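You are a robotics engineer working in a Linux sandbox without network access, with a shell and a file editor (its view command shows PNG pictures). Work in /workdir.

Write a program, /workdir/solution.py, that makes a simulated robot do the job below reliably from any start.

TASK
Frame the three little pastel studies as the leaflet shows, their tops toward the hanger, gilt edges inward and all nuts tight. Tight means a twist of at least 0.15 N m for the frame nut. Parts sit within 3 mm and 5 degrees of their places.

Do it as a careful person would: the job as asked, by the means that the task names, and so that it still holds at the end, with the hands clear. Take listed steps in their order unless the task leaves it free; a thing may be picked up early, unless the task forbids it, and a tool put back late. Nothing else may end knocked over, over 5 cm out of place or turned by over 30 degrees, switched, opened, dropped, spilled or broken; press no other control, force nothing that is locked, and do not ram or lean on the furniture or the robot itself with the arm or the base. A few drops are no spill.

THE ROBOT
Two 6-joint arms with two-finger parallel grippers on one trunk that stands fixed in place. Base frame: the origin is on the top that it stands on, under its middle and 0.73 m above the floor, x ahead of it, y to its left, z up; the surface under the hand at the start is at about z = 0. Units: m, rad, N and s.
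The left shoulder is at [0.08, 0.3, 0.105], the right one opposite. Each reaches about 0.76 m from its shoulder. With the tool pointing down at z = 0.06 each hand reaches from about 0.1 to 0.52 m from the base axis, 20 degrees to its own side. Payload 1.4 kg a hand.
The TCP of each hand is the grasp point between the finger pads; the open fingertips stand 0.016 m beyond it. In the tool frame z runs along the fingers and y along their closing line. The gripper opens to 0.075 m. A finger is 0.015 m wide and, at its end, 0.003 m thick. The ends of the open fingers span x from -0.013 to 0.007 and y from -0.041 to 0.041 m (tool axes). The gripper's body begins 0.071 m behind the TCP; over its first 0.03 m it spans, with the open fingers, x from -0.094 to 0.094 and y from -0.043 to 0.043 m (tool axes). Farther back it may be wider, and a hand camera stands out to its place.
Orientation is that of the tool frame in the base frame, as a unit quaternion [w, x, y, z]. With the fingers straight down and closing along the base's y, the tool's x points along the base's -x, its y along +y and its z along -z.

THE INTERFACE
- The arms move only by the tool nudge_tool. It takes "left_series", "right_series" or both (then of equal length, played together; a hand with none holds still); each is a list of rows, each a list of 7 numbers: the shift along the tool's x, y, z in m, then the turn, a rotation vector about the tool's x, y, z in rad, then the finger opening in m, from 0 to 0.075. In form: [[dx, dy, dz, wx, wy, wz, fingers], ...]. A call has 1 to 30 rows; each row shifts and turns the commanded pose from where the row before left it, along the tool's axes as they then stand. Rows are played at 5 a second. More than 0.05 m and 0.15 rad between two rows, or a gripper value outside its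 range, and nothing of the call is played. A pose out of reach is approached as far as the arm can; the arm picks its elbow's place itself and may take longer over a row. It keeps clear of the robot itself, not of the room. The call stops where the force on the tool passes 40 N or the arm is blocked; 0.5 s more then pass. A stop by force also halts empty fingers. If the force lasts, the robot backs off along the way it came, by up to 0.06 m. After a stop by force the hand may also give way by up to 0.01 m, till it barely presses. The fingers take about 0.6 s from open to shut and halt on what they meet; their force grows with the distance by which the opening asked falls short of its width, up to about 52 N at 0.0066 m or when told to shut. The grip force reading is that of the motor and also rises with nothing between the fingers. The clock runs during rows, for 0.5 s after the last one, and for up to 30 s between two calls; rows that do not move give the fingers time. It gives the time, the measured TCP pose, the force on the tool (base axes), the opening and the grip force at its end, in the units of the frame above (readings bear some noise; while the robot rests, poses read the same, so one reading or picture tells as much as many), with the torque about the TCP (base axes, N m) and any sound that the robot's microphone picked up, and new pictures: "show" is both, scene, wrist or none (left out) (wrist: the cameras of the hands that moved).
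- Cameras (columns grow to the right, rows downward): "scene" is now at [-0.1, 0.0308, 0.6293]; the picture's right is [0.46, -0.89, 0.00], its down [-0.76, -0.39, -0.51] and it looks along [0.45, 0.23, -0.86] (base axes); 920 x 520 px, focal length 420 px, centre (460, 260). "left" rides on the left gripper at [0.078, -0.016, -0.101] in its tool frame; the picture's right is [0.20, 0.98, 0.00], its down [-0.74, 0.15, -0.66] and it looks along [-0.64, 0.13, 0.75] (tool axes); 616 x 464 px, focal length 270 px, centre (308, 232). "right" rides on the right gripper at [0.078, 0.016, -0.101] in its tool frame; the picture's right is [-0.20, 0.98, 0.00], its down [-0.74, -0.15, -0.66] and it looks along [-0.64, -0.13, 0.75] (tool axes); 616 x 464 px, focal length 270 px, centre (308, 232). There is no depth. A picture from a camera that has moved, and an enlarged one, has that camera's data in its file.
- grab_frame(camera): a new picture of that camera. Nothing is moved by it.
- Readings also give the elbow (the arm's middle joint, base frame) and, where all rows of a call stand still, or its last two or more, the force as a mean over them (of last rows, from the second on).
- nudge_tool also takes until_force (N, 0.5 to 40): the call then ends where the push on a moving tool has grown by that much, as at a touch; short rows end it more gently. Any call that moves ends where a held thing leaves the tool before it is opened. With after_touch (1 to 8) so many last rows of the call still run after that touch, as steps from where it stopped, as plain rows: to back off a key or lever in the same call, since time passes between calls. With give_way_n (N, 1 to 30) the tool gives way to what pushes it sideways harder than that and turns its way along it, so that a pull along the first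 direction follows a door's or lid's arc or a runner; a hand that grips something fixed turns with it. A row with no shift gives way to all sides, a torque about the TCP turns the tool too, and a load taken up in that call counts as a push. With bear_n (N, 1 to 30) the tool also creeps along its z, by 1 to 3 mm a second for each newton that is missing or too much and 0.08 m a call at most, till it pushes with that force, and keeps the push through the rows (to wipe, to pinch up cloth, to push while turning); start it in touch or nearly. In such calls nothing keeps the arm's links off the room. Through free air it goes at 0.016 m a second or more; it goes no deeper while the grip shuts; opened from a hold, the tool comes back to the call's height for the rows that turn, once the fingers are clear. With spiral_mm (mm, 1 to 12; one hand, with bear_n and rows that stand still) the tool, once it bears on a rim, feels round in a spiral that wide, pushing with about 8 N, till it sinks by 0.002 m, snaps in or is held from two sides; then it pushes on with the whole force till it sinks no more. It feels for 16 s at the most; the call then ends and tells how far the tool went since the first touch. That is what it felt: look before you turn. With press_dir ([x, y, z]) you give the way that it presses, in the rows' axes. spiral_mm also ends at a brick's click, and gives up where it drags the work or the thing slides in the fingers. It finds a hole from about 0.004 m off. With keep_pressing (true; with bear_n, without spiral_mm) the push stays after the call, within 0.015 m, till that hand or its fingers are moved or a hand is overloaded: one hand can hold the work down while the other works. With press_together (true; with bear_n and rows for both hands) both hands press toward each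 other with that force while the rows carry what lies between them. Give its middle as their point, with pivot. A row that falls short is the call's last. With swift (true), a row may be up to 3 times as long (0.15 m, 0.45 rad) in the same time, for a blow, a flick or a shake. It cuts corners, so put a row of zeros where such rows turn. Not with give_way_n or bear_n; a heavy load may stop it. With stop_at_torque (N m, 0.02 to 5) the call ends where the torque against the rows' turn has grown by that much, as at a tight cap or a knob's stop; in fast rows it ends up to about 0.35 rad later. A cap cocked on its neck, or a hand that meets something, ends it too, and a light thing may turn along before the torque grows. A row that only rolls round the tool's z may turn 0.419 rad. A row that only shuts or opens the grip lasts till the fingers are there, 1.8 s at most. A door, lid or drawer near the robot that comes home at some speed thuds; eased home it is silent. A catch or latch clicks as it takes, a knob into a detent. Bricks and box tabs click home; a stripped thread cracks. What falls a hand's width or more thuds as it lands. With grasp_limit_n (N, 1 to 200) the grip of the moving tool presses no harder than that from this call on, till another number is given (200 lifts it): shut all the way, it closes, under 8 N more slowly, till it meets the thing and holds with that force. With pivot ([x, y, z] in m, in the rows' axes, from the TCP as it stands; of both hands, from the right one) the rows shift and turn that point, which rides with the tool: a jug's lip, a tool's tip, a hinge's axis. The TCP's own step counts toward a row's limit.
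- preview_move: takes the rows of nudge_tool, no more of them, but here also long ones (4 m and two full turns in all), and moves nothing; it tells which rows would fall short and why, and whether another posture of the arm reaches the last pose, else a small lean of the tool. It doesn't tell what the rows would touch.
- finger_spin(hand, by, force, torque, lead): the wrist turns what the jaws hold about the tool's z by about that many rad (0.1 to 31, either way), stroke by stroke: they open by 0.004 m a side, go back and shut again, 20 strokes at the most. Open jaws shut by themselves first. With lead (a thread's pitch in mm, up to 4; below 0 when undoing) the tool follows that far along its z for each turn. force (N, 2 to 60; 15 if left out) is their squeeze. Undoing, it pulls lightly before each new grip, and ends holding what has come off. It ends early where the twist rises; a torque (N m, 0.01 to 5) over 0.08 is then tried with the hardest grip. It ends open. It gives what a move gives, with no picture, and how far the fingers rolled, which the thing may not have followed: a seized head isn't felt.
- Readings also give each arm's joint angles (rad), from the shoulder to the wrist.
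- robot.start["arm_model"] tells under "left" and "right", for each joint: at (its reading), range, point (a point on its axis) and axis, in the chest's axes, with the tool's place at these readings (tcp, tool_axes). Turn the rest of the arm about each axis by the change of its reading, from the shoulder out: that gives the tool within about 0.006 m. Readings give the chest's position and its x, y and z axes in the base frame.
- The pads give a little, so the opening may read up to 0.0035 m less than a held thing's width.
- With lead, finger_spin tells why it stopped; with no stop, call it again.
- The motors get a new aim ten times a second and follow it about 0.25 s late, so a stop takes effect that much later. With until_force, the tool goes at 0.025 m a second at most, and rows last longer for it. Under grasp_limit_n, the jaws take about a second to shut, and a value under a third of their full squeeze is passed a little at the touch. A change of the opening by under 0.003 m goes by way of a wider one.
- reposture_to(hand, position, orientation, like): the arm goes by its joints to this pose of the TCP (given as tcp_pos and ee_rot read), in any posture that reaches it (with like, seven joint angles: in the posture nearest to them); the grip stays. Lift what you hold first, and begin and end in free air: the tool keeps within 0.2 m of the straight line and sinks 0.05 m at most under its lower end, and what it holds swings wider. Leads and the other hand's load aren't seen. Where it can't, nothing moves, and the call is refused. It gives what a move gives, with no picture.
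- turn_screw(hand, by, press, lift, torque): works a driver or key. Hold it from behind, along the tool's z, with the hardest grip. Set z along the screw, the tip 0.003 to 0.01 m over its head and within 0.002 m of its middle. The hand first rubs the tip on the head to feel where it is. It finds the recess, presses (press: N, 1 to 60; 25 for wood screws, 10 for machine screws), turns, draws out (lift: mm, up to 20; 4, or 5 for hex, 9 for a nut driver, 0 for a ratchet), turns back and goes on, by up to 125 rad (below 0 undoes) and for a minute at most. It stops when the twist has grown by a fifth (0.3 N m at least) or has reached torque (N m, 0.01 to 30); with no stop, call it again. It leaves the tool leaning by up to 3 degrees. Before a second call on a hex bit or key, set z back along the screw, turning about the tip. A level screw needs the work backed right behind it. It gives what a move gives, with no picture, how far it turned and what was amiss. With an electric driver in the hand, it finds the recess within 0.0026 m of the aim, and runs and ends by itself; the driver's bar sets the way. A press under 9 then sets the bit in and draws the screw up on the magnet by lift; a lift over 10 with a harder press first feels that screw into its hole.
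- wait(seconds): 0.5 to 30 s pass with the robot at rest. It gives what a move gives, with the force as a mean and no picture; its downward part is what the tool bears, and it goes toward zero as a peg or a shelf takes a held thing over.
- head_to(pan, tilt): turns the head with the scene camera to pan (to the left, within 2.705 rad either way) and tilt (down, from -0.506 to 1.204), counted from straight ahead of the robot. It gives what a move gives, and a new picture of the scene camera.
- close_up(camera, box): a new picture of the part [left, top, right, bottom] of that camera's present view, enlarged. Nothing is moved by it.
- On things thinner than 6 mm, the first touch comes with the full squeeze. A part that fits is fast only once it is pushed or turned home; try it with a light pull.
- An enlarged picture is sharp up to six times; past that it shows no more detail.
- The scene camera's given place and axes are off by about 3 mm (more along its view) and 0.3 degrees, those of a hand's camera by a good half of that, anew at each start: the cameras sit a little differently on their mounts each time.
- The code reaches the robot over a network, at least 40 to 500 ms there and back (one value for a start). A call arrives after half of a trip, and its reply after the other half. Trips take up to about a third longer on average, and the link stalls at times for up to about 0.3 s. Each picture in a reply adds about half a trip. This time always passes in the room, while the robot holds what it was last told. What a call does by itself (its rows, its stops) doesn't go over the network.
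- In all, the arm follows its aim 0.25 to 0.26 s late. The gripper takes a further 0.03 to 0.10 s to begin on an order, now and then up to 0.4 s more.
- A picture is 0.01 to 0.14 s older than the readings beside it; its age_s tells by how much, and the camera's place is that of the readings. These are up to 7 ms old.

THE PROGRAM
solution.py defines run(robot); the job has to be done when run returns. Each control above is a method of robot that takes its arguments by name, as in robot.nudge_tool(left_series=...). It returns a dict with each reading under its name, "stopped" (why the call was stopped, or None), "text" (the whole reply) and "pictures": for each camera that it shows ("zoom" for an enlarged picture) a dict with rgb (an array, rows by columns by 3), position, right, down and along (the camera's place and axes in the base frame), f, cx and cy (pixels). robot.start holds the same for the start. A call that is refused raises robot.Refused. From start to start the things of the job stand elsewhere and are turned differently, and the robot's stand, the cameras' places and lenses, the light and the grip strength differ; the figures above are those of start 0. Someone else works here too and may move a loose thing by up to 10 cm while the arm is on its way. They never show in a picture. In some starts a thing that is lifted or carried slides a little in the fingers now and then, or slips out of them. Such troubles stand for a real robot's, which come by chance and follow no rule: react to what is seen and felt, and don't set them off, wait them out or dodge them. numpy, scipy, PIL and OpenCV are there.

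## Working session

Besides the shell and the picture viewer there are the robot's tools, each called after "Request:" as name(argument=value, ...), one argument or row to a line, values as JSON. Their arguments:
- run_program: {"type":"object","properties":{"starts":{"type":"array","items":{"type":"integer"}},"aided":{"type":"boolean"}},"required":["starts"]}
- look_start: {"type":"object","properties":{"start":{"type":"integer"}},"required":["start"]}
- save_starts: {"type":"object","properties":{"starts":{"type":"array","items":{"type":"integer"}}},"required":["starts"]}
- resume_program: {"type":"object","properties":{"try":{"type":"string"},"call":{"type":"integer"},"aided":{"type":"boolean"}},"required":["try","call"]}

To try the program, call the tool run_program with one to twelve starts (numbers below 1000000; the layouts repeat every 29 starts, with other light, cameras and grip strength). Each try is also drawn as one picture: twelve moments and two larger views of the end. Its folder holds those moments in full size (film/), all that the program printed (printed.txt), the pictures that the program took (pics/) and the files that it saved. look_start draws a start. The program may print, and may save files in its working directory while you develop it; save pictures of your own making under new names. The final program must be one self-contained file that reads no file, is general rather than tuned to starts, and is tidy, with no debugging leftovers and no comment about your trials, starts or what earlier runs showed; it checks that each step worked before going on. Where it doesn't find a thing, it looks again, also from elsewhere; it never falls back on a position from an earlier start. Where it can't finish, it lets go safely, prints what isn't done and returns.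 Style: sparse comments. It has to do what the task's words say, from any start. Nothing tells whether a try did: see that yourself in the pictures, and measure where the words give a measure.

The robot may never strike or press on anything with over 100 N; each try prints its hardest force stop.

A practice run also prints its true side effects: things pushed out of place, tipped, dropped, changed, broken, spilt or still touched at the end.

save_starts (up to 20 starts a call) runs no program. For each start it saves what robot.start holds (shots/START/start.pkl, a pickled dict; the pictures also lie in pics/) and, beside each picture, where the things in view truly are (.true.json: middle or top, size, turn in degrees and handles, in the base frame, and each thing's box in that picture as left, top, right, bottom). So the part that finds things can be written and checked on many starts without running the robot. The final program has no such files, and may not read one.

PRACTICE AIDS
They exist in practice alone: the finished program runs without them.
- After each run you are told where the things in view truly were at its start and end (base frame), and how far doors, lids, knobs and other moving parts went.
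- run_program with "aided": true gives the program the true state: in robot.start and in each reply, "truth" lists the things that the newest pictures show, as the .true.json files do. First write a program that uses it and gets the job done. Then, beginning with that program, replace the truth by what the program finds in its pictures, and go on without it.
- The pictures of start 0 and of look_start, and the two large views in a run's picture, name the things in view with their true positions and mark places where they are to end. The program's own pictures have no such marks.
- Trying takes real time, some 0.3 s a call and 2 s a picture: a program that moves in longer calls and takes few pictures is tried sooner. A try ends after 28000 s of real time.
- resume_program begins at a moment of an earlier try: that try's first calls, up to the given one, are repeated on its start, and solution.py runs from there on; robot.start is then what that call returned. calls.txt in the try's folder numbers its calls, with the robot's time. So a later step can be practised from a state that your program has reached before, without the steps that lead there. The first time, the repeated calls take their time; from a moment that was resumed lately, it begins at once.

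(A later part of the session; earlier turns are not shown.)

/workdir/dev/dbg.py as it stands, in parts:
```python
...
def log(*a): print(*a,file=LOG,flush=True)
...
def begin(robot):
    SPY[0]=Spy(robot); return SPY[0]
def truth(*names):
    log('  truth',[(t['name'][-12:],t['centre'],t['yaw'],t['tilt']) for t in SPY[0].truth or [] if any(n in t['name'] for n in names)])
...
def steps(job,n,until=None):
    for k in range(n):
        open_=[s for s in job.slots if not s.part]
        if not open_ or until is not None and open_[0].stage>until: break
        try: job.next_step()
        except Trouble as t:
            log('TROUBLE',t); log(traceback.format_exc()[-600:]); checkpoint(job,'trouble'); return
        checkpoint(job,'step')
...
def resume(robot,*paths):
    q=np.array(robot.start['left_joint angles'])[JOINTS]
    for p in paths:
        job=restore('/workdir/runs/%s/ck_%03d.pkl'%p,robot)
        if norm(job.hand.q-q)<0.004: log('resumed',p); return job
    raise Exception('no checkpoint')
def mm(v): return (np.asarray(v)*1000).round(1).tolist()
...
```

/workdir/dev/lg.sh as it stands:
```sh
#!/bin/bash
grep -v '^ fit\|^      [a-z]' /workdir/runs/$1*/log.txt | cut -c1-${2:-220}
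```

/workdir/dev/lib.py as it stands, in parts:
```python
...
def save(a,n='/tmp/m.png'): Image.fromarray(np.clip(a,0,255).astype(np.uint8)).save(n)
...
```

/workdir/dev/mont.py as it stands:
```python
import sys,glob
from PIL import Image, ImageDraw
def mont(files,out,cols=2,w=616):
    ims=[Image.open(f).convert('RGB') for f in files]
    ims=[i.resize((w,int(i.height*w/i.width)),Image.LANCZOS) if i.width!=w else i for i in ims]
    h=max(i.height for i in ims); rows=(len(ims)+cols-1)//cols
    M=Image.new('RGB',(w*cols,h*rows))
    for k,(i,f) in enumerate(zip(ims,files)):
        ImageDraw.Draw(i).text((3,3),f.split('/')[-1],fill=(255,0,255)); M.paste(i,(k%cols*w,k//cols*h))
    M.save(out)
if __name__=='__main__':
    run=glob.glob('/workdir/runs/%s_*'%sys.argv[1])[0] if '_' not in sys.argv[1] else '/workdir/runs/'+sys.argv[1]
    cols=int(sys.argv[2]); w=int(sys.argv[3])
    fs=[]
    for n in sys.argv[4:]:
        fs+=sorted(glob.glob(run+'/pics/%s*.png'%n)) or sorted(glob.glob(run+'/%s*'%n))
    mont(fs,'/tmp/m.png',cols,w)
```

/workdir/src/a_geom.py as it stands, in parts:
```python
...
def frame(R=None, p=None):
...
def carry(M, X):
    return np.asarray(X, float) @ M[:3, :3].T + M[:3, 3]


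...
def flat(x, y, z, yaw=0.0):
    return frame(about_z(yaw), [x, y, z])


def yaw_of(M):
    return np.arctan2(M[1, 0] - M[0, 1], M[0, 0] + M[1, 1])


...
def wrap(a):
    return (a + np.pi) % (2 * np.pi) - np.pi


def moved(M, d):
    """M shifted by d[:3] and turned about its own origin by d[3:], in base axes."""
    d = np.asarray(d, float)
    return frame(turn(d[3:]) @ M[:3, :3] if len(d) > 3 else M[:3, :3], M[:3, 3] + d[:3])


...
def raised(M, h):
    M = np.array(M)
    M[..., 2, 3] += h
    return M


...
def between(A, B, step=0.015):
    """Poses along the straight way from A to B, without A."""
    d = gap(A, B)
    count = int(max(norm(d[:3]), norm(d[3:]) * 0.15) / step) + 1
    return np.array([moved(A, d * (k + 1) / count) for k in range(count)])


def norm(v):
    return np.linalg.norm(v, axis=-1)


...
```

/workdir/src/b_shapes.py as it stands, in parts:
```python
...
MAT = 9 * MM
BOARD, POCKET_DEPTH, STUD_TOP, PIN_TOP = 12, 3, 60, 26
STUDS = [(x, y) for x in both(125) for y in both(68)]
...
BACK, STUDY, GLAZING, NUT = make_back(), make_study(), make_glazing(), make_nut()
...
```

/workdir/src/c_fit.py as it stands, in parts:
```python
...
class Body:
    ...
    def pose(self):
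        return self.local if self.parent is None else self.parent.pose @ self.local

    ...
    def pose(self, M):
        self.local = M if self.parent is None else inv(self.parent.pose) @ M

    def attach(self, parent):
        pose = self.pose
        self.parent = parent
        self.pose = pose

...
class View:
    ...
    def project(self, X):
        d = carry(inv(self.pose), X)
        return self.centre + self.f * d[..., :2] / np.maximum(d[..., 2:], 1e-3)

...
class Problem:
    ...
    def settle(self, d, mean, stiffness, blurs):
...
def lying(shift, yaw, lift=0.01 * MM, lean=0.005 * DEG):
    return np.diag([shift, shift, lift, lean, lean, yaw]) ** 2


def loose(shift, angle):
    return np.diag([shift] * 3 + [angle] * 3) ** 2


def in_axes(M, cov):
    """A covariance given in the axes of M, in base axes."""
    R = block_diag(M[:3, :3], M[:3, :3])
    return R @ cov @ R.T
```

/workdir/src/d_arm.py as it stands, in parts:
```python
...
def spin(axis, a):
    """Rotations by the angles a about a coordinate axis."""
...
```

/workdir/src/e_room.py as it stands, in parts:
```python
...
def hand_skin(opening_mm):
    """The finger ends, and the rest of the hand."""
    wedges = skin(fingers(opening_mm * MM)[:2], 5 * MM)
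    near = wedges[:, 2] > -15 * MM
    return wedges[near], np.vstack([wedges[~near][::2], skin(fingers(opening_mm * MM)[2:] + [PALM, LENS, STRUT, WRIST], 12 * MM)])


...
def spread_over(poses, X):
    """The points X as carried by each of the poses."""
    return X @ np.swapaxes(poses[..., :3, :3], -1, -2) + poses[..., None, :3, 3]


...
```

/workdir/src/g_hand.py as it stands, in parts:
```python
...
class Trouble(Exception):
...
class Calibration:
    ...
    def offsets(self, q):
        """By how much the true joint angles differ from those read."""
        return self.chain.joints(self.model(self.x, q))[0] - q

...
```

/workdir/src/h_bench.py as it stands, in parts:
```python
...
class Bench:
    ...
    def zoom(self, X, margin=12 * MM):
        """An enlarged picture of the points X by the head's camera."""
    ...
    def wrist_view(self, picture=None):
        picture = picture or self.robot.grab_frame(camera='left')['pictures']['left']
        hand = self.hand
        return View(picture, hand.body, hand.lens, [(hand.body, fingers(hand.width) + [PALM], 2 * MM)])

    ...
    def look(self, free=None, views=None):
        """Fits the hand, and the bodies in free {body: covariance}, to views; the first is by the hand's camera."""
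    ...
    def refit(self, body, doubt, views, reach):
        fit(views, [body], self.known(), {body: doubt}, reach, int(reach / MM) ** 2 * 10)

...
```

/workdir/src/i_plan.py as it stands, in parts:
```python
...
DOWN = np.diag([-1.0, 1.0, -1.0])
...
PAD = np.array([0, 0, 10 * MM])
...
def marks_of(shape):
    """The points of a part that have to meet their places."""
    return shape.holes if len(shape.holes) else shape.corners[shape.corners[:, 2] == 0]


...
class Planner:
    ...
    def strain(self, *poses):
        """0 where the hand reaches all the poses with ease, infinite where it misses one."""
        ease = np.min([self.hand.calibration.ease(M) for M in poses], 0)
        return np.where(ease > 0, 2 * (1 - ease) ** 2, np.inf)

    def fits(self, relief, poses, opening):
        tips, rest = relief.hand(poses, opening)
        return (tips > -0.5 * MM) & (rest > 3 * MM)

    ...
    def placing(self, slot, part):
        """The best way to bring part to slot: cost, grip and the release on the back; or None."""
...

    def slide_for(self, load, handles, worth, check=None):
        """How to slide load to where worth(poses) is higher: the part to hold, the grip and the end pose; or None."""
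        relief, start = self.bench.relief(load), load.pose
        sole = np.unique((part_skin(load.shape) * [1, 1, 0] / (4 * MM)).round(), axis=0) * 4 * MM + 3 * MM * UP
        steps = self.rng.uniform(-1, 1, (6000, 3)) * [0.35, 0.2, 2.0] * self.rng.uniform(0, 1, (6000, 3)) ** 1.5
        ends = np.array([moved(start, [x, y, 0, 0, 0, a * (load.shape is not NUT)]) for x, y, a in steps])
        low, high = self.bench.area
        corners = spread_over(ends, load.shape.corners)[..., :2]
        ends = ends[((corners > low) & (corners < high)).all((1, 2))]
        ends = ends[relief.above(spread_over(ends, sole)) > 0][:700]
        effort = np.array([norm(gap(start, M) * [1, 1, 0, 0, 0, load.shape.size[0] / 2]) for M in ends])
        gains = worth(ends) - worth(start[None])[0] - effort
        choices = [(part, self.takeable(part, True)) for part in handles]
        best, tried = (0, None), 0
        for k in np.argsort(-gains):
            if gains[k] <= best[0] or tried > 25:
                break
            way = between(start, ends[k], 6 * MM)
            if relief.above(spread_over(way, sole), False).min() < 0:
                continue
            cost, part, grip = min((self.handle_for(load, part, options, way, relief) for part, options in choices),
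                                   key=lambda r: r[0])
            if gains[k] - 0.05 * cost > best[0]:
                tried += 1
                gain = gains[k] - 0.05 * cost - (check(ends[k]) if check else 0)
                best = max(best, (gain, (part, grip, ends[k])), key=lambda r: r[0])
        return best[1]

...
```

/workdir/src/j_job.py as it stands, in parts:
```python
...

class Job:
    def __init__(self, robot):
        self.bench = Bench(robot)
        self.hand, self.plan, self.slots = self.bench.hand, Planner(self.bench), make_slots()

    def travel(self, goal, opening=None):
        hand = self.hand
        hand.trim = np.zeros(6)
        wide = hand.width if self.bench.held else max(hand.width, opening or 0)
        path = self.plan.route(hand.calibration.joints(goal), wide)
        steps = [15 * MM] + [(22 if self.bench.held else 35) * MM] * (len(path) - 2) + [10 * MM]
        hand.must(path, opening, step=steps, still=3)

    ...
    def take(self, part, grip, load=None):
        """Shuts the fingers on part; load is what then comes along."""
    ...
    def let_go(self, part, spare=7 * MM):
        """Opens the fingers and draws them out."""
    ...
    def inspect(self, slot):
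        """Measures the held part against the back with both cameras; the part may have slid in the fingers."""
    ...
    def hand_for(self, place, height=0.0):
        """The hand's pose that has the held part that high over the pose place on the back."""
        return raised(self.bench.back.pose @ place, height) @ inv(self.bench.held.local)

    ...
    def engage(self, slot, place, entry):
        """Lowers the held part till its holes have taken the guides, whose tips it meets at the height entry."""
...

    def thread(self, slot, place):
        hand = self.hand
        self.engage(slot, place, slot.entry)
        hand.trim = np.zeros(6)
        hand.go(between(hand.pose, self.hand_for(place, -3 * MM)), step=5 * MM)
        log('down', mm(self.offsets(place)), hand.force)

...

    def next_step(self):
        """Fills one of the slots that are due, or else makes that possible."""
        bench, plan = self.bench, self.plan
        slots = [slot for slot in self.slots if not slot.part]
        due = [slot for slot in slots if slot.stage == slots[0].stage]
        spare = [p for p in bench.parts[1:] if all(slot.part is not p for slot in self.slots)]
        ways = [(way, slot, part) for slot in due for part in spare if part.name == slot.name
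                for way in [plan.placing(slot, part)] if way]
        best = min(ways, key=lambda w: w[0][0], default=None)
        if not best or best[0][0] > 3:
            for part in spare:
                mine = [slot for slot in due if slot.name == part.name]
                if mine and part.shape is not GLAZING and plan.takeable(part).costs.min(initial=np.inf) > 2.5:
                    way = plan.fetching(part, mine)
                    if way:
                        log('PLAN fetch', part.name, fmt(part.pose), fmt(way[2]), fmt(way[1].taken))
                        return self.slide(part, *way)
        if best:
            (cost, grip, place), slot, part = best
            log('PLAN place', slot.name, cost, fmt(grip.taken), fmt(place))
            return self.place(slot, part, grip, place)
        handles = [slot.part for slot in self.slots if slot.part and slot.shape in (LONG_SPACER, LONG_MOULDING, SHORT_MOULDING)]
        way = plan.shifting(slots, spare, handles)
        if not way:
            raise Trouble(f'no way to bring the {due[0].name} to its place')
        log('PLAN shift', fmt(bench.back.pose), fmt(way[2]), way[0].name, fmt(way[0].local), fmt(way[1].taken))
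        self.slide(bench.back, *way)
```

```bash
cd /workdir && dev/lg.sh 022; tail -5 runs/022_start6/printed.txt
```

```text
resumed ('021_start6', 184)
around long spacer [-0.1 0.2 0.3 | -0.04 -0.36 -0.02]
grip long spacer 0.019 [0.4 0.3 -0.7 | -0.16 -0.42 -0.06]
lined up [[0.0, 0.2, 0.3], [0.0, 0.6, 0.8]]
   read [[0.3, -0.9, -7.9], [0.3, -0.8, -7.8]]
   seen [[0.2, -0.7, -7.6], [0.2, -0.7, -7.4]]
  truth []
0 plain read (1.8 -0.6 20.5) (1.9 -0.8 14.5) seen (0.1 -0.4 23.5) (0.2 -1.0 13.9) [ 4.5 -2.9  9.2]
       up (-2.5 1.0 37.5) (-2.5 1.3 37.7)
slip? [-0.5 0.0 -1.4 | -0.06 -1.18 -0.15] 0.8432472944238649 0.8585141634523826
1 fast read (-1.1 -0.7 0.8) (-1.0 0.2 -0.2) seen (0.5 0.5 -0.8) (0.5 0.4 -0.4) [ 4.5 -3.6  3. ]
       up (-1.3 0.8 35.9) (-1.3 0.8 36.4)
       z 29 (-0.5 0.8 28.3) (-0.5 0.8 28.9)
       z 21 (-0.8 -0.3 27.3) (-0.8 -0.0 27.7)
       z 14 (-0.4 -0.1 27.9) (-0.3 0.2 24.9)
       z 6 (0.0 -1.0 -0.4) (0.0 -0.6 -1.7)
       z -1 (0.3 -0.5 -0.7) (0.3 -0.4 -1.3)
slip? [-0.2 0.0 -1.4 | -0.03 -0.08 -0.08] 0.8321289820652973 0.8480974575876984
2 staged read (0.3 -0.5 -0.7) (0.3 -0.4 -1.3) seen (1.6 0.4 -0.9) (1.6 0.5 0.4) [-1.5  1.   0.9]
       up (-0.0 0.9 32.8) (-0.0 1.0 33.2)
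slip? [2.2 -0.8 -2.8 | -0.15 1.25 -0.02] 0.8337715810854978 0.8633023553629764
3 dither read (1.1 0.3 0.7) (1.1 -0.1 -1.4) seen (1.1 0.3 -0.4) (1.1 0.3 -1.6) [ 5.9 -3.2  3.4]
       up (-0.9 1.0 35.8) (-0.8 1.4 35.8)
       z 24 (0.0 0.9 24.4) (0.0 0.8 24.0)
       z 11 (-0.1 0.3 12.6) (-0.1 0.7 12.5)
       z -1 (0.1 -0.5 0.5) (0.1 0.1 0.7)
slip? [0.3 0.0 -1.4 | -0.04 0.35 -0.09] 0.8298207514458252 0.8371203213529136
4 staged2 read (0.1 -0.5 0.5) (0.1 0.1 0.7) seen (1.0 0.6 1.0) (1.0 0.2 1.3) [0.5 0.1 1.2]
       up (0.4 1.3 30.7) (0.4 1.3 30.6)
5 plain read (1.4 0.5 21.4) (1.5 0.1 13.6) seen (0.3 -0.5 24.0) (0.6 -0.9 12.5) [ 4.8 -3.8 12.3]
       up (0.5 1.5 29.6) (0.5 1.0 29.5)
slip? [1.9 -0.8 -4.1 | -0.27 -1.53 -0.34] 0.7409672117399132 0.9229544665287726
6 fast read (0.4 -1.1 21.1) (0.5 -1.1 13.7) seen (-2.6 -0.5 26.6) (-2.4 -1.2 15.0) [ 8.2 -4.8  7.7]
       up (-1.7 1.3 28.0) (-1.7 0.4 29.7)
       z 23 (-1.8 0.8 22.0) (-1.8 0.0 22.5)
       z 17 (-1.5 1.5 21.4) (-1.5 0.4 21.6)
       z 11 (-1.6 0.4 18.1) (-1.6 -0.4 17.9)
       z 5 (-1.2 0.8 16.3) (-1.2 0.4 12.8)
       z -1 (-1.0 1.0 -0.1) (-1.0 0.3 1.6)
7 staged read (-1.0 1.0 -0.1) (-1.0 0.3 1.6) seen (-2.7 -1.0 0.4) (-2.6 -0.7 3.3) [-5.5  2.2  5.6]
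       up (-2.4 0.4 35.0) (-2.4 0.2 36.7)
slip? [2.9 -0.2 -2.1 | -0.14 3.85 -0.20] 0.5338023611323415 0.7959241239033374
8 dither read (-2.6 -1.8 34.6) (-2.4 -1.2 25.4) seen (-4.5 -0.6 28.6) (-4.5 -3.4 35.4) [-9.4  4.9  7.3]
       up (-3.8 0.3 35.0) (-3.9 -2.0 38.4)
       z 24 (-4.0 -1.0 35.5) (-4.1 -3.3 34.5)
       z 12 (-3.0 0.5 33.9) (-3.1 -2.0 32.1)
       z -1 (-2.4 -0.4 34.3) (-2.4 -2.5 25.8)
slip? [-0.4 0.1 0.7 | -0.06 2.95 -0.12] 0.5169194661579352 0.8146162561099869
9 staged2 read (-2.4 -0.4 34.3) (-2.4 -2.5 25.8) seen (-2.8 -0.4 29.1) (-2.9 -2.9 33.8) [-5.3  1.3 17.4]
       up (-2.9 0.6 36.5) (-3.1 -2.2 39.2)
slip? [0.8 0.1 0.6 | 0.03 2.79 0.03] 0.6100234902160868 0.8525630884575923
10 plain read (-1.9 0.7 36.7) (-1.9 -3.1 29.0) seen (-2.7 -0.3 28.7) (-2.8 -3.0 33.5) [-3.4  0.  15.8]
       up (-3.4 -0.6 37.0) (-3.5 -2.9 38.7)
slip? [0.2 -0.0 0.2 | -0.03 2.71 -0.04] 0.528248711396712 0.731978998632957
11 fast read (-2.4 -0.4 34.9) (-2.4 -3.7 28.3) seen (-2.5 -0.3 28.4) (-2.5 -2.8 33.8) [-4.8  1.7 13.4]
       up (-2.8 0.1 35.4) (-2.9 -2.1 38.2)
       z 29 (-2.7 -1.0 34.1) (-2.8 -2.4 35.4)
       z 22 (-2.0 0.1 35.2) (-2.0 -2.3 32.1)
       z 14 (-1.9 0.2 33.8) (-1.9 -2.3 29.6)
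       z 7 (-1.2 -0.2 33.2) (-1.2 -1.6 27.5)
       z -1 (5.3 -3.5 37.8) (5.9 -3.3 20.9)
slip? [0.5 -0.1 0.6 | 0.04 4.78 0.09] 0.48042645715822313 0.8219840248794832
12 staged read (5.3 -3.5 37.8) (5.9 -3.3 20.9) seen (3.8 -0.8 26.8) (3.7 -3.5 29.4) [-6.8  0.5 16. ]
       up (2.4 -1.2 36.5) (2.3 -4.0 34.8)
slip? [0.0 -0.0 0.0 | 0.02 0.28 0.02] 0.8100643631024488 0.8097300199152041
13 dither read (4.7 -1.6 29.9) (5.0 -4.4 16.1) seen (1.3 -0.9 28.8) (1.7 -1.2 15.2) [-3.   0.4  7.1]
       up (0.6 0.8 38.9) (0.6 0.1 36.0)
       z 25 (0.8 0.8 31.1) (0.8 -0.2 27.5)
       z 12 (-0.1 -2.1 13.5) (-0.0 -1.6 12.3)
       z -1 (0.8 -0.4 4.2) (0.8 -0.6 2.9)
14 staged2 read (0.8 -0.4 4.2) (0.8 -0.6 2.9) seen (0.9 -0.1 2.7) (0.8 -1.3 2.5) [ 0.3 -0.8  2.9]
       up (0.1 1.4 30.9) (0.1 0.3 32.3)
```

```bash
cd /workdir && cat > solution.py <<'E'
import sys; sys.path.insert(0,'/workdir/dev')
from dbg import *
def run(robot):
    robot=begin(robot); job=resume(robot,('021_start6',184)); b=job.bench; h=b.hand; cal=h.calibration
    slot=job.slots[3]; part=max((p for p in b.parts if p.shape is LONG_SPACER),key=lambda p:p.pose[0,3])
    c,grip,place=job.plan.placing(slot,part)
    job.take(part,grip); h.go([raised(h.pose,12*MM)],step=8*MM)
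    job.travel(job.hand_for(place,slot.entry+12*MM)); job.inspect(slot); job.engage(slot,place,slot.entry)
    off=lambda: ' '.join('(%.1f %.1f %.1f)'%tuple(v) for v in mm(job.offsets(place)))
    for trial in range(8):
        h.trim=np.zeros(6); r=off(); home=job.hand_for(place)
        part.attach(None); b.held=None; h.grip(25*MM); snd=robot.last['text']
        robot.grab_frame(camera='left')
        log(trial,'released at',r,[(t['centre'][2],t['tilt']) for t in robot.truth if t['name']=='long spacer' and t['centre'][1]<0.15])
        h.go(between(h.pose,home),step=5*MM); h.settle(home,PAD[None],1*MM,0,3); h.grip(0)
        part.pose=b.back.pose@place; part.attach(h.body); b.held=part
        h.trim=np.zeros(6); h.go(between(h.pose,job.hand_for(place,[40,32,24,40,32,40,24,0][trial]*MM)),step=5*MM)
    job.let_go(part)
E
```

```text
(no output)
```

Request:
resume_program(
  try="021_start6",
  call=184,
  aided=true,
)

```text
start 6: the program ran to its end; ended at 314 s after 87 calls; force stops 0; side effects: none; picture: runs/023_start6/film.png
truly, at the start (base frame, m): frame back middle [0.519, 0.138, 0.039], turned 178.0 degrees; little hill study middle [0.412, 0.295, 0.017], turned 178.0 degrees; little birch study middle [0.568, 0.289, 0.017], turned 178.0 degrees; little pear study middle [0.49, 0.292, 0.017], turned 178.0 degrees; long spacer middle [0.755, 0.298, 0.018], turned 178.0 degrees; short spacer middle [0.224, 0.08, 0.018], turned -92.0 degrees; long moulding middle [0.339, 0.141, 0.016], turned -92.0 degrees; short moulding middle [0.231, 0.25, 0.016], turned -92.0 degrees; long spacer middle [0.753, 0.25, 0.018], turned 178.0 degrees; short spacer middle [0.169, 0.082, 0.018], turned -92.0 degrees; long moulding middle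 [0.283, 0.143, 0.016], turned -92.0 degrees; short moulding middle [0.176, 0.252, 0.016], turned -92.0 degrees; glazing sheet middle [0.765, 0.025, 0.036], turned -92.0 degrees; frame nut middle [0.766, 0.2, 0.016], turned 178.0 degrees; frame nut middle [0.706, 0.202, 0.016], turned 178.0 degrees; frame nut middle [0.345, 0.316, 0.016], turned 178.0 degrees
truly, at the end (base frame, m): frame back middle [0.516, 0.139, 0.039], turned 178.0 degrees; little hill study middle [0.59, 0.148, 0.026], turned 177.0 degrees; little birch study middle [0.516, 0.15, 0.026], turned 178.0 degrees; little pear study middle [0.443, 0.154, 0.026], turned 178.0 degrees; long spacer middle [0.514, 0.082, 0.03], turned 178.0 degrees; short spacer middle [0.224, 0.08, 0.018], turned -92.0 degrees; long moulding middle [0.339, 0.141, 0.016], turned -92.0 degrees; short moulding middle [0.231, 0.25, 0.016], turned -92.0 degrees; long spacer middle [0.519, 0.219, 0.03], turned 178.0 degrees; short spacer middle [0.169, 0.082, 0.018], turned -92.0 degrees; long moulding middle [0.283, 0.143, 0.016], turned -92.0 degrees; short moulding middle [0.176, 0.252, 0.016], turned -92.0 degrees; glazing sheet middle [0.765, 0.025, 0.036], turned -92.0 degrees; frame nut middle [0.706, 0.202, 0.016], turned 178.0 degrees; frame nut middle [0.345, 0.316, 0.016], turned 178.0 degrees; frame nut middle [0.289, 0.318, 0.016], turned 178.0 degrees
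```

```bash
cd /workdir && dev/lg.sh 023; tail -5 runs/023_start6/printed.txt
```

```text
resumed ('021_start6', 184)
around long spacer [-0.6 -0.3 0.3 | -0.17 0.13 0.03]
grip long spacer 0.019 [0.3 0.0 -1.1 | -0.15 -0.21 -0.02]
lined up [[0.4, 0.8, 1.0], [0.4, 0.4, 0.4]]
   read [[0.1, -1.1, -8.6], [0.1, -0.6, -8.7]]
   seen [[0.2, -0.9, -8.6], [0.2, 0.0, -9.1]]
  truth [('long spacer', [0.516, 0.081, 0.07], 178.0, 0), ('long spacer', [0.521, 0.218, 0.03], 178.0, 0)]
0 released at (0.2 -0.9 39.4) (0.2 0.0 38.9) [(0.048, 4)]
1 released at (-0.6 0.6 39.1) (-0.6 0.6 38.7) [(0.03, 0)]
2 released at (-1.1 0.8 27.5) (-1.1 1.0 28.7) [(0.03, 0)]
3 released at (-0.0 0.8 19.0) (-0.0 0.8 19.5) [(0.03, 0)]
4 released at (-1.4 1.1 36.7) (-1.4 1.1 37.2) [(0.059, 0)]
5 released at (-1.9 1.8 24.6) (-1.9 1.8 26.6) [(0.078, 5)]
6 released at (-1.4 2.6 34.3) (-1.4 2.3 36.6) [(0.059, 1)]
7 released at (-0.3 2.1 19.0) (-0.4 1.4 19.8) [(0.03, 0)]
```

```bash
cd /workdir && cat > solution.py <<'E'
import sys; sys.path.insert(0,'/workdir/dev')
from dbg import *
def run(robot):
    robot=begin(robot); job=resume(robot,('021_start6',184)); b=job.bench; h=b.hand; cal=h.calibration
    stud=carry(b.back.pose,np.array([-125,-68,45])*MM)
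    goal=frame(spin(1,-40*DEG)@spin(2,np.pi*0.5)@DOWN,stud+[-0.02,0.0,0.045])
    job.travel(goal,75*MM); b.look(); v=b.wrist_view()
    for k,(x,y) in enumerate([(-125,-68),(-125,-35)]):
        uv=v.project(carry(b.back.pose,np.array([[x,y,12],[x,y,60 if k==0 else 26]])*MM)); c=uv.mean(0); r=max(np.abs(uv-c).max()*1.25,39)
        box=[int(t) for t in (c[0]-r*1.33,c[1]-r,c[0]+r*1.33,c[1]+r)]; log(box)
        try: Image.fromarray(robot.close_up(camera='left',box=box)['pictures']['zoom']['rgb']).save('z%d.png'%k)
        except Exception as e: log(e)
    job.travel(raised(frame(DOWN,[0.35,0.35,0.05]),0.08))
    for k,(x,y) in enumerate([(-125,-68)]):
        Image.fromarray(b.zoom(carry(b.back.pose,np.array([[x,y,12],[x,y,60]])*MM)).rgb).save('z2.png')
E
```

```text
(no output)
```

Request:
resume_program(
  try="021_start6",
  call=184,
)

```text
start 6: the program ran to its end; ended at 224 s after 7 calls; force stops 0; side effects: none; picture: runs/024_start6/film.png
truly, at the start (base frame, m): frame back middle [0.519, 0.138, 0.039], turned 178.0 degrees; little hill study middle [0.412, 0.295, 0.017], turned 178.0 degrees; little birch study middle [0.568, 0.289, 0.017], turned 178.0 degrees; little pear study middle [0.49, 0.292, 0.017], turned 178.0 degrees; long spacer middle [0.755, 0.298, 0.018], turned 178.0 degrees; short spacer middle [0.224, 0.08, 0.018], turned -92.0 degrees; long moulding middle [0.339, 0.141, 0.016], turned -92.0 degrees; short moulding middle [0.231, 0.25, 0.016], turned -92.0 degrees; long spacer middle [0.753, 0.25, 0.018], turned 178.0 degrees; short spacer middle [0.169, 0.082, 0.018], turned -92.0 degrees; long moulding middle [0.283, 0.143, 0.016], turned -92.0 degrees; short moulding middle [0.176, 0.252,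 0.016], turned -92.0 degrees; glazing sheet middle [0.765, 0.025, 0.036], turned -92.0 degrees; frame nut middle [0.766, 0.2, 0.016], turned 178.0 degrees; frame nut middle [0.706, 0.202, 0.016], turned 178.0 degrees; frame nut middle [0.345, 0.316, 0.016], turned 178.0 degrees
truly, at the end (base frame, m): frame back middle [0.519, 0.138, 0.039], turned 178.0 degrees; little hill study middle [0.593, 0.146, 0.026], turned 178.0 degrees; little birch study middle [0.519, 0.149, 0.026], turned 178.0 degrees; little pear study middle [0.446, 0.153, 0.026], turned 178.0 degrees; long spacer middle [0.61, 0.303, 0.018], turned 173.0 degrees; short spacer middle [0.224, 0.08, 0.018], turned -92.0 degrees; long moulding middle [0.339, 0.141, 0.016], turned -92.0 degrees; short moulding middle [0.231, 0.25, 0.016], turned -92.0 degrees; long spacer middle [0.521, 0.218, 0.03], turned 178.0 degrees; short spacer middle [0.169, 0.082, 0.018], turned -92.0 degrees; long moulding middle [0.283, 0.143, 0.016], turned -92.0 degrees; short moulding middle [0.176, 0.252, 0.016], turned -92.0 degrees; glazing sheet middle [0.765, 0.025, 0.036], turned -92.0 degrees; frame nut middle [0.766, 0.2, 0.016], turned 178.0 degrees; frame nut middle [0.706, 0.202, 0.016], turned 178.0 degrees; frame nut middle [0.345, 0.316, 0.016], turned 178.0 degrees
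```

```bash
cd /workdir && dev/lg.sh 024; tail -5 runs/024_start6/printed.txt; python3 dev/mont.py 024 2 800 z0 z1 z2
```

```text
resumed ('021_start6', 184)
[276, 119, 380, 197]
[285, 153, 389, 231]
```

View /tmp/m.png

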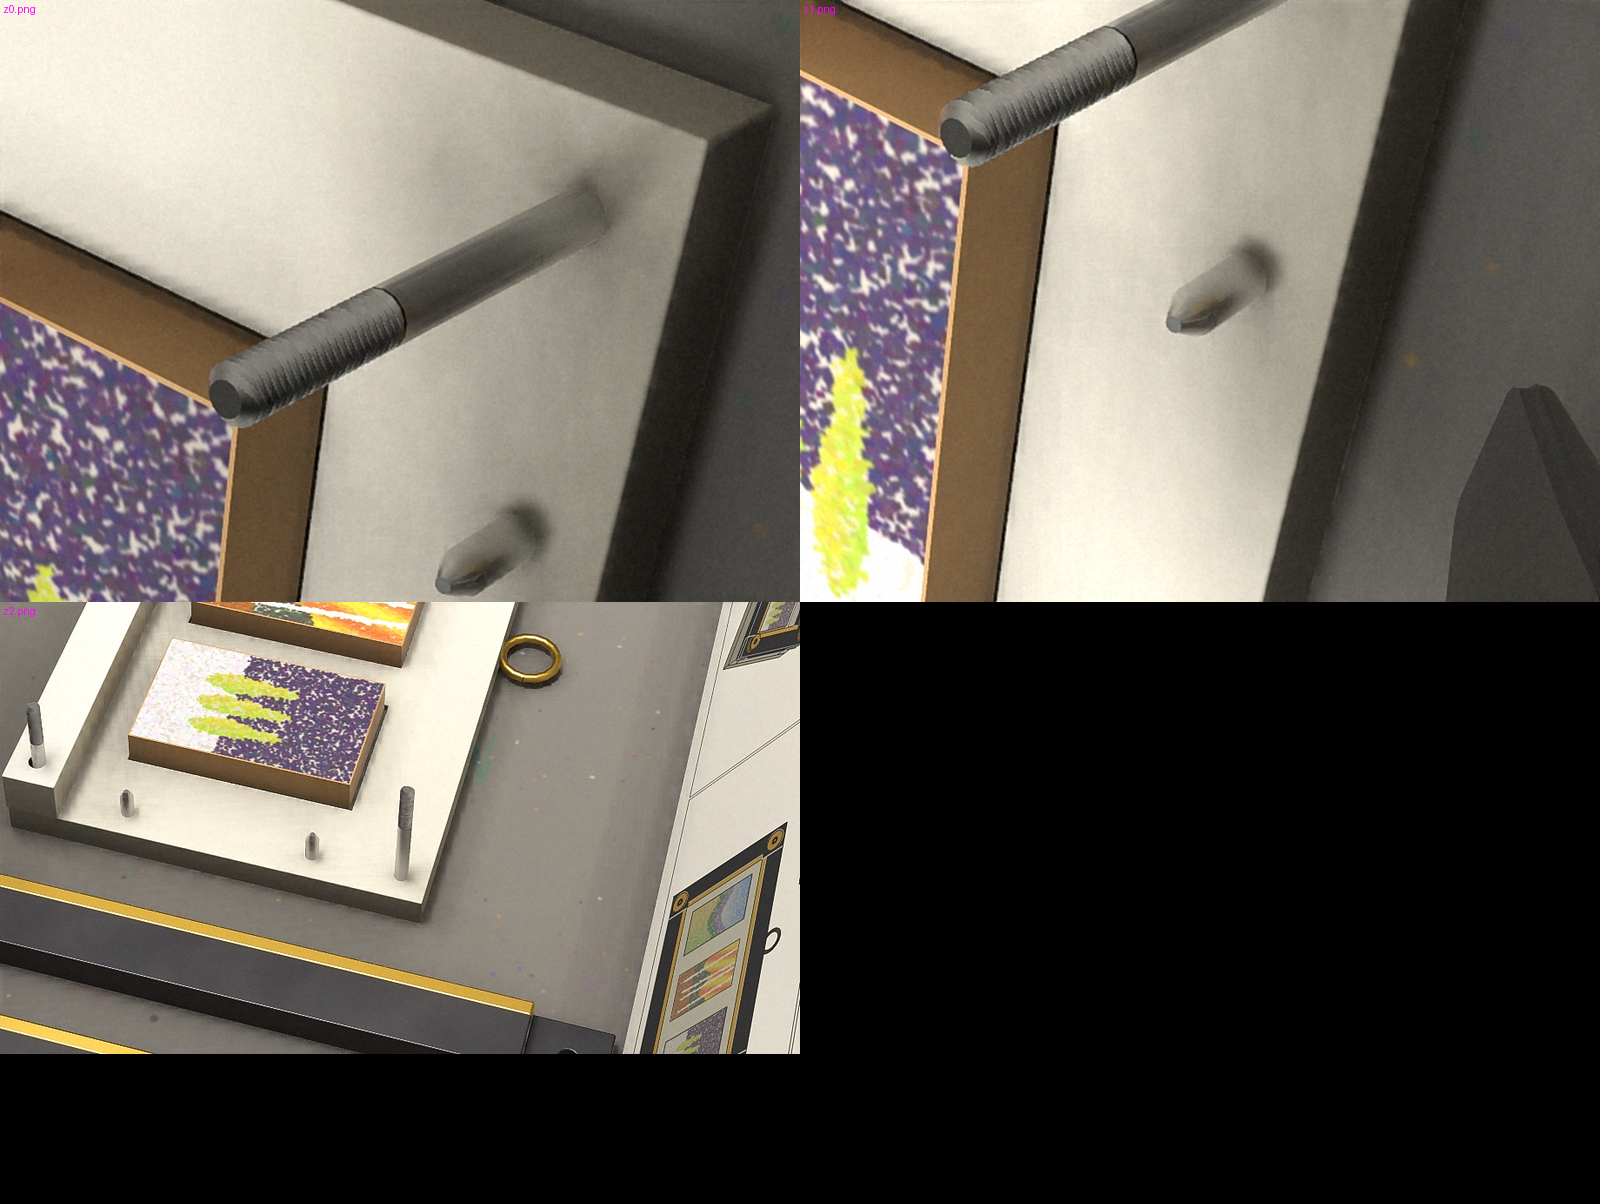

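```bash
cd /workdir && python3 - <<'E'
p='src/b_shapes.py'; s=open(p).read()
s=s.replace("BOARD, POCKET_DEPTH, STUD_TOP, PIN_TOP = 12, 3, 60, 26","BOARD, POCKET_DEPTH, STUD_TOP, THREAD_END, PIN_TOP = 12, 3, 60, 41, 26")
open(p,'w').write(s)
p='src/j_job.py'; s=open(p).read()
a=s.index("    def thread(self"); b=s.index("    def next_step(self")
s=s[:a]+'''    def shake_down(self, place, start, end, width):
        """Lowers the held part while swaying it to and fro across its guides."""
        heights = np.maximum(np.linspace(start, 3 * end - 2 * start, len(SWAY)), end)
        self.hand.go([self.hand_for(moved(place, width * way), z) for way, z in zip(SWAY, heights)], step=4 * MM)

    def thread(self, slot, place):
        hand = self.hand
        self.engage(slot, place, slot.entry)
        hand.trim = np.zeros(6)
        ledge = slot.entry - (STUD_TOP - THREAD_END) * MM
        for width in (2.5, 3.5, 2.5, 4.5) if ledge > 12 * MM else ():
            hand.settle(self.hand_for(place, ledge + 3 * MM), PAD[None], 1 * MM, 0, 2)
            self.shake_down(place, ledge + 2 * MM, ledge - 7 * MM, width * MM)
            log('   ledge read', mm(self.offsets(place, ledge)))
            self.inspect(slot)
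            log('   ledge seen', mm(self.offsets(place, ledge)))
            if self.offsets(place, ledge)[:, 2].max() < -2.5 * MM:
                break
        else:
            if ledge > 12 * MM:
                return
        for _ in range(4):
            height = self.offsets(place)[:, 2].mean()
            if height < 1.5 * MM:
                break
            self.shake_down(place, height, max(height - 14 * MM, -4 * MM), (2.5 if ledge < 12 * MM else 1) * MM)
            log('down', mm(self.offsets(place)), hand.force)

    def check_seat(self, slot, part, nominal):
        """Measures a part that was let go on its guides; returns how far its marks are from their places."""
        bench, marks = self.bench, marks_of(part.shape)
        part.parent, part.local = bench.back, nominal
        if part.shape is STUDY:
            doubt = loose(1.5 * MM, 2 * DEG)
        else:
            doubt = in_axes(part.pose, np.diag([0.6 * MM, 0.6 * MM, slot.entry / 4, 2 * DEG, 2 * DEG, 0.3 * DEG]) ** 2)
        views = [bench.wrist_view(), bench.zoom(carry(bench.back.pose, BACK.corners))]
        bench.look({bench.back: lying(2 * MM, 1 * DEG), part: loose(0.7 * MM, 0.3 * DEG)}, views)
        seated, agreed, part.local = part.local, part.support, nominal
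        bench.refit(part, doubt, views, max(slot.entry * 0.7, 6 * MM))
        log('SEATED?', slot.name, mm(carry(part.local, marks) - carry(nominal, marks)), '%.2f/%.2f %d' % (agreed, part.support, part.seen))
        truth(part.name)
        if part.shape is not STUDY and part.support < agreed + 0.03:
            part.local, part.support = seated, agreed
        if part.support < 0.6:
            raise Trouble(f'lost sight of the {part.name}')
        return carry(part.local, marks) - carry(nominal, marks)

    def press_home(self, part, nominal, hole):
        """Presses with shut fingers near a hole that hangs on its guide, rubbing to and fro."""
        bench, hand = self.bench, self.hand
        inward = -np.sign(hole) * [min(38 * MM, abs(hole[0])), 0, 0]
        spot = hole + inward + part.shape.size * UP
        poke = self.plan.poke(carry(part.pose, spot), part)
        self.travel(raised(poke, 14 * MM), 0)
        bench.look()
        hand.settle(raised(poke, 3 * MM), PAD[None], 1.5 * MM, 4 * MM, 4)
        depth = min(carry(part.local, spot)[2] - carry(nominal, spot)[2], 20 * MM) + 8 * MM
        heights = np.maximum(np.linspace(0, -2 * depth, len(SWAY)), -depth)
        hand.go([moved(raised(poke, z), 5 * MM * way) for way, z in zip(SWAY, heights)], step=5 * MM)
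        hand.go([raised(poke, 20 * MM)], step=10 * MM, still=1)

    def place(self, slot, part, grip, place):
        bench, hand = self.bench, self.hand
        self.take(part, grip)
        hand.go([raised(hand.pose, 12 * MM)], step=8 * MM)
        self.travel(self.hand_for(place, slot.entry + 12 * MM))
        self.inspect(slot)
        (self.seat_study if part.shape is STUDY else self.thread)(slot, place)
        self.let_go(part)
        nominal = min(slot.poses, key=lambda M: norm(gap(M, place)))
        for _ in range(5):
            miss = self.check_seat(slot, part, nominal)
            if miss[:, 2].max() < (1.6 if part.shape is STUDY else 2.2) * MM and norm(miss[:, :2]).max() < 2.2 * MM:
                slot.part, part.local = part, flat(*part.local[:2, 3], nominal[2, 3], yaw_of(part.local))
            if slot.part or part.shape is STUDY:
                return
            self.press_home(part, nominal, part.shape.holes[miss[:, 2].argmax()])

'''+s[b:]
s=s.replace("""

class Job:
""","""
SWAY = np.array([[0, 0, 0], [1, 0, 0], [-1, 0, 0], [0, 1, 0], [0, -1, 0], [0.7, 0.7, 0], [-0.7, -0.7, 0],
                 [0.7, -0.7, 0], [-0.7, 0.7, 0], [0, 0, 0]])


class Job:
""")
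open(p,'w').write(s)
p='src/i_plan.py'; s=open(p).read()
s=s.replace("""    def slide_for(self""","""    def poke(self, spot, part):
        \"\"\"The best pose of the shut hand with its tip on spot.\"\"\"
        options = np.array(list(itertools.product(range(0, 360, 15), range(-55, 56, 5)))) * DEG
        heading = np.arctan2(*(spot - self.hand.chain.foot)[1::-1])
        poses = np.array([frame(spin(2, heading) @ spin(1, -pitch) @ spin(2, yaw) @ DOWN) for yaw, pitch in options])
        ends = spread_over(poses, hand_skin(0)[0])
        poses[:, :3, 3] = spot - np.take_along_axis(ends, ends[..., 2].argmin(1)[:, None, None], 1)[:, 0]
        costs = self.strain(poses, raised(poses, 20 * MM)) + options[:, 1] ** 2 + 0.2 * wrap(options[:, 0]) ** 2
        relief = self.bench.relief(part)
        for k in np.argsort(costs)[:min(60, np.isfinite(costs).sum())]:
            if self.fits(relief, raised(poses[k], 1 * MM), 0):
                return poses[k]
        raise Trouble(f'no way to press on the {part.name}')

    def slide_for(self""")
open(p,'w').write(s)
E
cat > solution.py <<'E'
import sys; sys.path.insert(0,'/workdir/dev')
from dbg import *
def run(robot):
    robot=begin(robot); job=resume(robot,('021_start6',184),('013_start14',153),('013_start0',124))
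    steps(job,10,2)
E
```

```text
(no output)
```

Request:
resume_program(
  try="021_start6",
  call=184,
  aided=true,
)

```text
start 6: the program ran to its end; ended at 380 s after 138 calls; force stops 0; side effects: none; picture: runs/025_start6/film.png
truly, at the start (base frame, m): frame back middle [0.519, 0.138, 0.039], turned 178.0 degrees; little hill study middle [0.412, 0.295, 0.017], turned 178.0 degrees; little birch study middle [0.568, 0.289, 0.017], turned 178.0 degrees; little pear study middle [0.49, 0.292, 0.017], turned 178.0 degrees; long spacer middle [0.755, 0.298, 0.018], turned 178.0 degrees; short spacer middle [0.224, 0.08, 0.018], turned -92.0 degrees; long moulding middle [0.339, 0.141, 0.016], turned -92.0 degrees; short moulding middle [0.231, 0.25, 0.016], turned -92.0 degrees; long spacer middle [0.753, 0.25, 0.018], turned 178.0 degrees; short spacer middle [0.169, 0.082, 0.018], turned -92.0 degrees; long moulding middle [0.283, 0.143, 0.016], turned -92.0 degrees; short moulding middle [0.176, 0.252, 0.016], turned -92.0 degrees; glazing sheet middle [0.765, 0.025, 0.036], turned -92.0 degrees; frame nut middle [0.766, 0.2, 0.016], turned 178.0 degrees; frame nut middle [0.706, 0.202, 0.016], turned 178.0 degrees; frame nut middle [0.345, 0.316, 0.016], turned 178.0 degrees
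truly, at the end (base frame, m): frame back middle [0.524, 0.166, 0.039], turned -131.0 degrees; little hill study middle [0.565, 0.229, 0.026], turned -132.0 degrees; little birch study middle [0.515, 0.173, 0.026], turned -132.0 degrees; little pear study middle [0.466, 0.119, 0.026], turned -131.0 degrees; long spacer middle [0.566, 0.129, 0.03], turned -131.0 degrees; short spacer middle [0.598, 0.268, 0.03], turned -42.0 degrees; long moulding middle [0.339, 0.141, 0.016], turned -92.0 degrees; short moulding middle [0.231, 0.25, 0.016], turned -92.0 degrees; long spacer middle [0.464, 0.219, 0.03], turned -131.0 degrees; short spacer middle [0.432, 0.08, 0.03], turned -41.0 degrees; long moulding middle [0.283, 0.143, 0.016], turned -92.0 degrees; short moulding middle [0.176, 0.252, 0.016], turned -92.0 degrees; glazing sheet middle [0.765, 0.025, 0.036], turned -92.0 degrees; frame nut middle [0.766, 0.2, 0.016], turned 178.0 degrees; frame nut middle [0.706, 0.202, 0.016], turned 178.0 degrees; frame nut middle [0.345, 0.316, 0.016], turned 178.0 degrees
```

```bash
cd /workdir && dev/lg.sh 025; tail -5 runs/025_start6/printed.txt
```

```text
resumed ('021_start6', 184)
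PLAN place long spacer 0.7511111111111113 [16.8 -0.0 21.0 | yaw 180.00 lean 160.00] [0.0 -68.0 12.0 | yaw 180.00 lean 0.00]
around long spacer [-0.2 0.4 -2.2 | -0.13 0.23 0.05]
grip long spacer 0.019 [-0.4 0.9 -2.5 | 0.01 0.11 -0.02]
lined up [[-0.4, 0.3, -0.6], [-0.4, 0.2, 0.4]]
   read [[-0.3, -0.8, -8.8], [-0.3, -0.6, -7.9]]
   seen [[-0.1, -0.9, -9.0], [-0.1, -0.5, -8.1]]
  truth [('long spacer', [0.516, 0.081, 0.07], 178.0, 1), ('long spacer', [0.521, 0.218, 0.03], 178.0, 0)]
   ledge read [[0.3, -0.4, 0.2], [0.4, -0.4, -3.3]]
slip? [0.3 -0.0 -0.5 | 0.08 0.35 0.22] 0.8272231661075025 0.8317776958359627
   ledge seen [[0.0, -1.1, 2.2], [0.0, -0.6, -0.2]]
   ledge read [[0.4, -0.6, -6.2], [0.4, -0.4, -7.7]]
   ledge seen [[0.3, -0.1, -6.8], [0.3, -0.0, -7.9]]
down [[0.8, 0.0, 7.2], [0.8, 0.3, 6.7]] [ 0.5 -0.4 -2. ]
down [[0.8, 0.8, 0.3], [0.8, 0.5, -1.2]] [-8.6  5.3 -1.5]
SEATED? long spacer [[-0.1, 0.2, 0.4], [-0.1, 0.3, -0.2]] 0.83/0.83 77
  truth [('long spacer', [0.516, 0.082, 0.03], 178.0, 0), ('long spacer', [0.521, 0.218, 0.03], 178.0, 0)]
CHECKPOINT 224 step t=0 pics 16
PLAN place short spacer 0.0 [0.0 0.0 20.0 | yaw 0.00 lean 180.00] [-125.0 0.0 12.0 | yaw 90.00 lean 0.00]
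around short spacer [0.1 0.3 1.3 | -0.41 0.13 0.17]
grip short spacer 0.0189 [-0.2 0.8 0.1 | 0.28 0.02 -0.01]
slip? [-0.1 -0.0 -0.1 | 0.00 -0.28 -0.00] 0.8025619442510328 0.8009401890895256
lined up [[0.8, 0.7, -0.5], [0.6, 0.7, -0.7]]
   read [[0.8, 0.2, -5.2], [1.1, 0.2, -5.3]]
   seen [[0.2, 0.0, -5.3], [0.5, 0.0, -5.2]]
  truth [('short spacer', [0.224, 0.08, 0.018], -92.0, 0), ('short spacer', [0.394, 0.155, 0.039], -93.0, 1)]
down [[-0.3, 0.3, -0.2], [-0.3, 0.3, -0.3]] [ 0.1 -0.9  0.4]
SEATED? short spacer [[-0.4, 0.1, -0.1], [-0.3, 0.1, -0.1]] 1.00/1.00 129
  truth [('short spacer', [0.224, 0.08, 0.018], -92.0, 0), ('short spacer', [0.394, 0.155, 0.03], -93.0, 0)]
CHECKPOINT 256 step t=0 pics 28
PLAN shift [520.5 154.5 9.0 | yaw -2.37 lean 0.01] [517.5 181.0 9.0 | yaw 51.30 lean 0.01] long spacer [-1.4 68.0 12.0 | yaw 179.98 lean 0.00] [-23.3 0.0 20.8 | yaw 180.00 lean 170.00]
around long spacer [-0.7 0.1 1.4 | 0.01 -0.09 -0.23]
grip long spacer 0.019 [0.0 -0.2 1.4 | -0.06 -0.20 0.05]
sliding back [520.3 154.4 9.0 | yaw -2.34 lean 0.00] left [-2.8 26.5 -0.0 | 0.01 -0.01 53.64] [1.9 0.3 2. ] [-0.02  0.13 -0.02] 0.019
sliding back [520.3 158.5 9.0 | yaw 12.18 lean 0.00] left [-2.8 22.4 -0.0 | 0.01 -0.01 39.12] [-4.4 -0.1  0.4] [ 0.04  0.08 -0.21] 0.019
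sliding back [519.2 166.9 9.0 | yaw 26.63 lean 0.00] left [-1.7 14.1 -0.0 | 0.01 -0.01 24.67] [ 6.7 -1.8  3. ] [ 0.08  0.29 -0.35] 0.019
sliding back [517.1 174.6 9.0 | yaw 41.43 lean 0.00] left [0.4 6.3 -0.0 | 0.01 -0.01 9.86] [-0.3 -0.2 -0.1] [ 0.08  0.09 -0.35] 0.019
sliding back [516.4 178.9 9.0 | yaw 48.58 lean 0.00] left [1.1 2.1 -0.0 | 0.01 -0.01 2.72] [-1.  -0.3  1. ] [-0.02  0.12 -0.44] 0.019
sliding back [516.4 178.9 9.0 | yaw 48.59 lean 0.00] left [1.1 2.1 -0.0 | 0.01 -0.01 2.71] [ 2.2 -0.2  1.5] [ 0.07  0.09 -0.44] 0.019
sliding back [516.4 178.9 9.0 | yaw 48.60 lean 0.00] left [1.1 2.1 -0.0 | 0.01 -0.01 2.70] [ 1.9 -1.1  1.6] [ 0.04  0.08 -0.41] 0.019
sliding back [516.4 178.9 9.0 | yaw 48.61 lean 0.00] left [1.1 2.1 -0.0 | 0.01 -0.01 2.69] [ 6.5 -1.4  3.2] [-0.03  0.22 -0.42] 0.019
CHECKPOINT 291 step t=0 pics 48
PLAN place short spacer 0.8430259184070518 [16.8 -0.0 21.0 | yaw 180.00 lean 160.00] [125.0 0.0 12.0 | yaw 90.00 lean 0.00]
around short spacer [-0.5 0.3 0.8 | -0.50 0.08 0.04]
grip short spacer 0.019 [-0.6 0.6 -0.3 | -0.17 0.31 0.04]
lined up [[-1.7, 0.4, -5.1], [-1.8, 0.3, -4.3]]
   read [[-1.0, 0.9, -7.8], [-1.1, 0.7, -7.9]]
   seen [[-0.4, 0.5, -6.7], [-0.5, 0.5, -6.6]]
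  truth [('short spacer', [0.598, 0.268, 0.037], -42.0, 1), ('short spacer', [0.432, 0.08, 0.03], -41.0, 0)]
down [[-1.1, 0.7, -0.6], [-1.2, 0.6, -0.9]] [-1.4  0.4  1.3]
SEATED? short spacer [[-0.2, 0.9, 0.3], [-0.3, 0.9, 0.8]] 0.91/0.91 110
  truth [('short spacer', [0.598, 0.268, 0.03], -42.0, 0), ('short spacer', [0.432, 0.08, 0.03], -41.0, 0)]
CHECKPOINT 322 step t=0 pics 60
```

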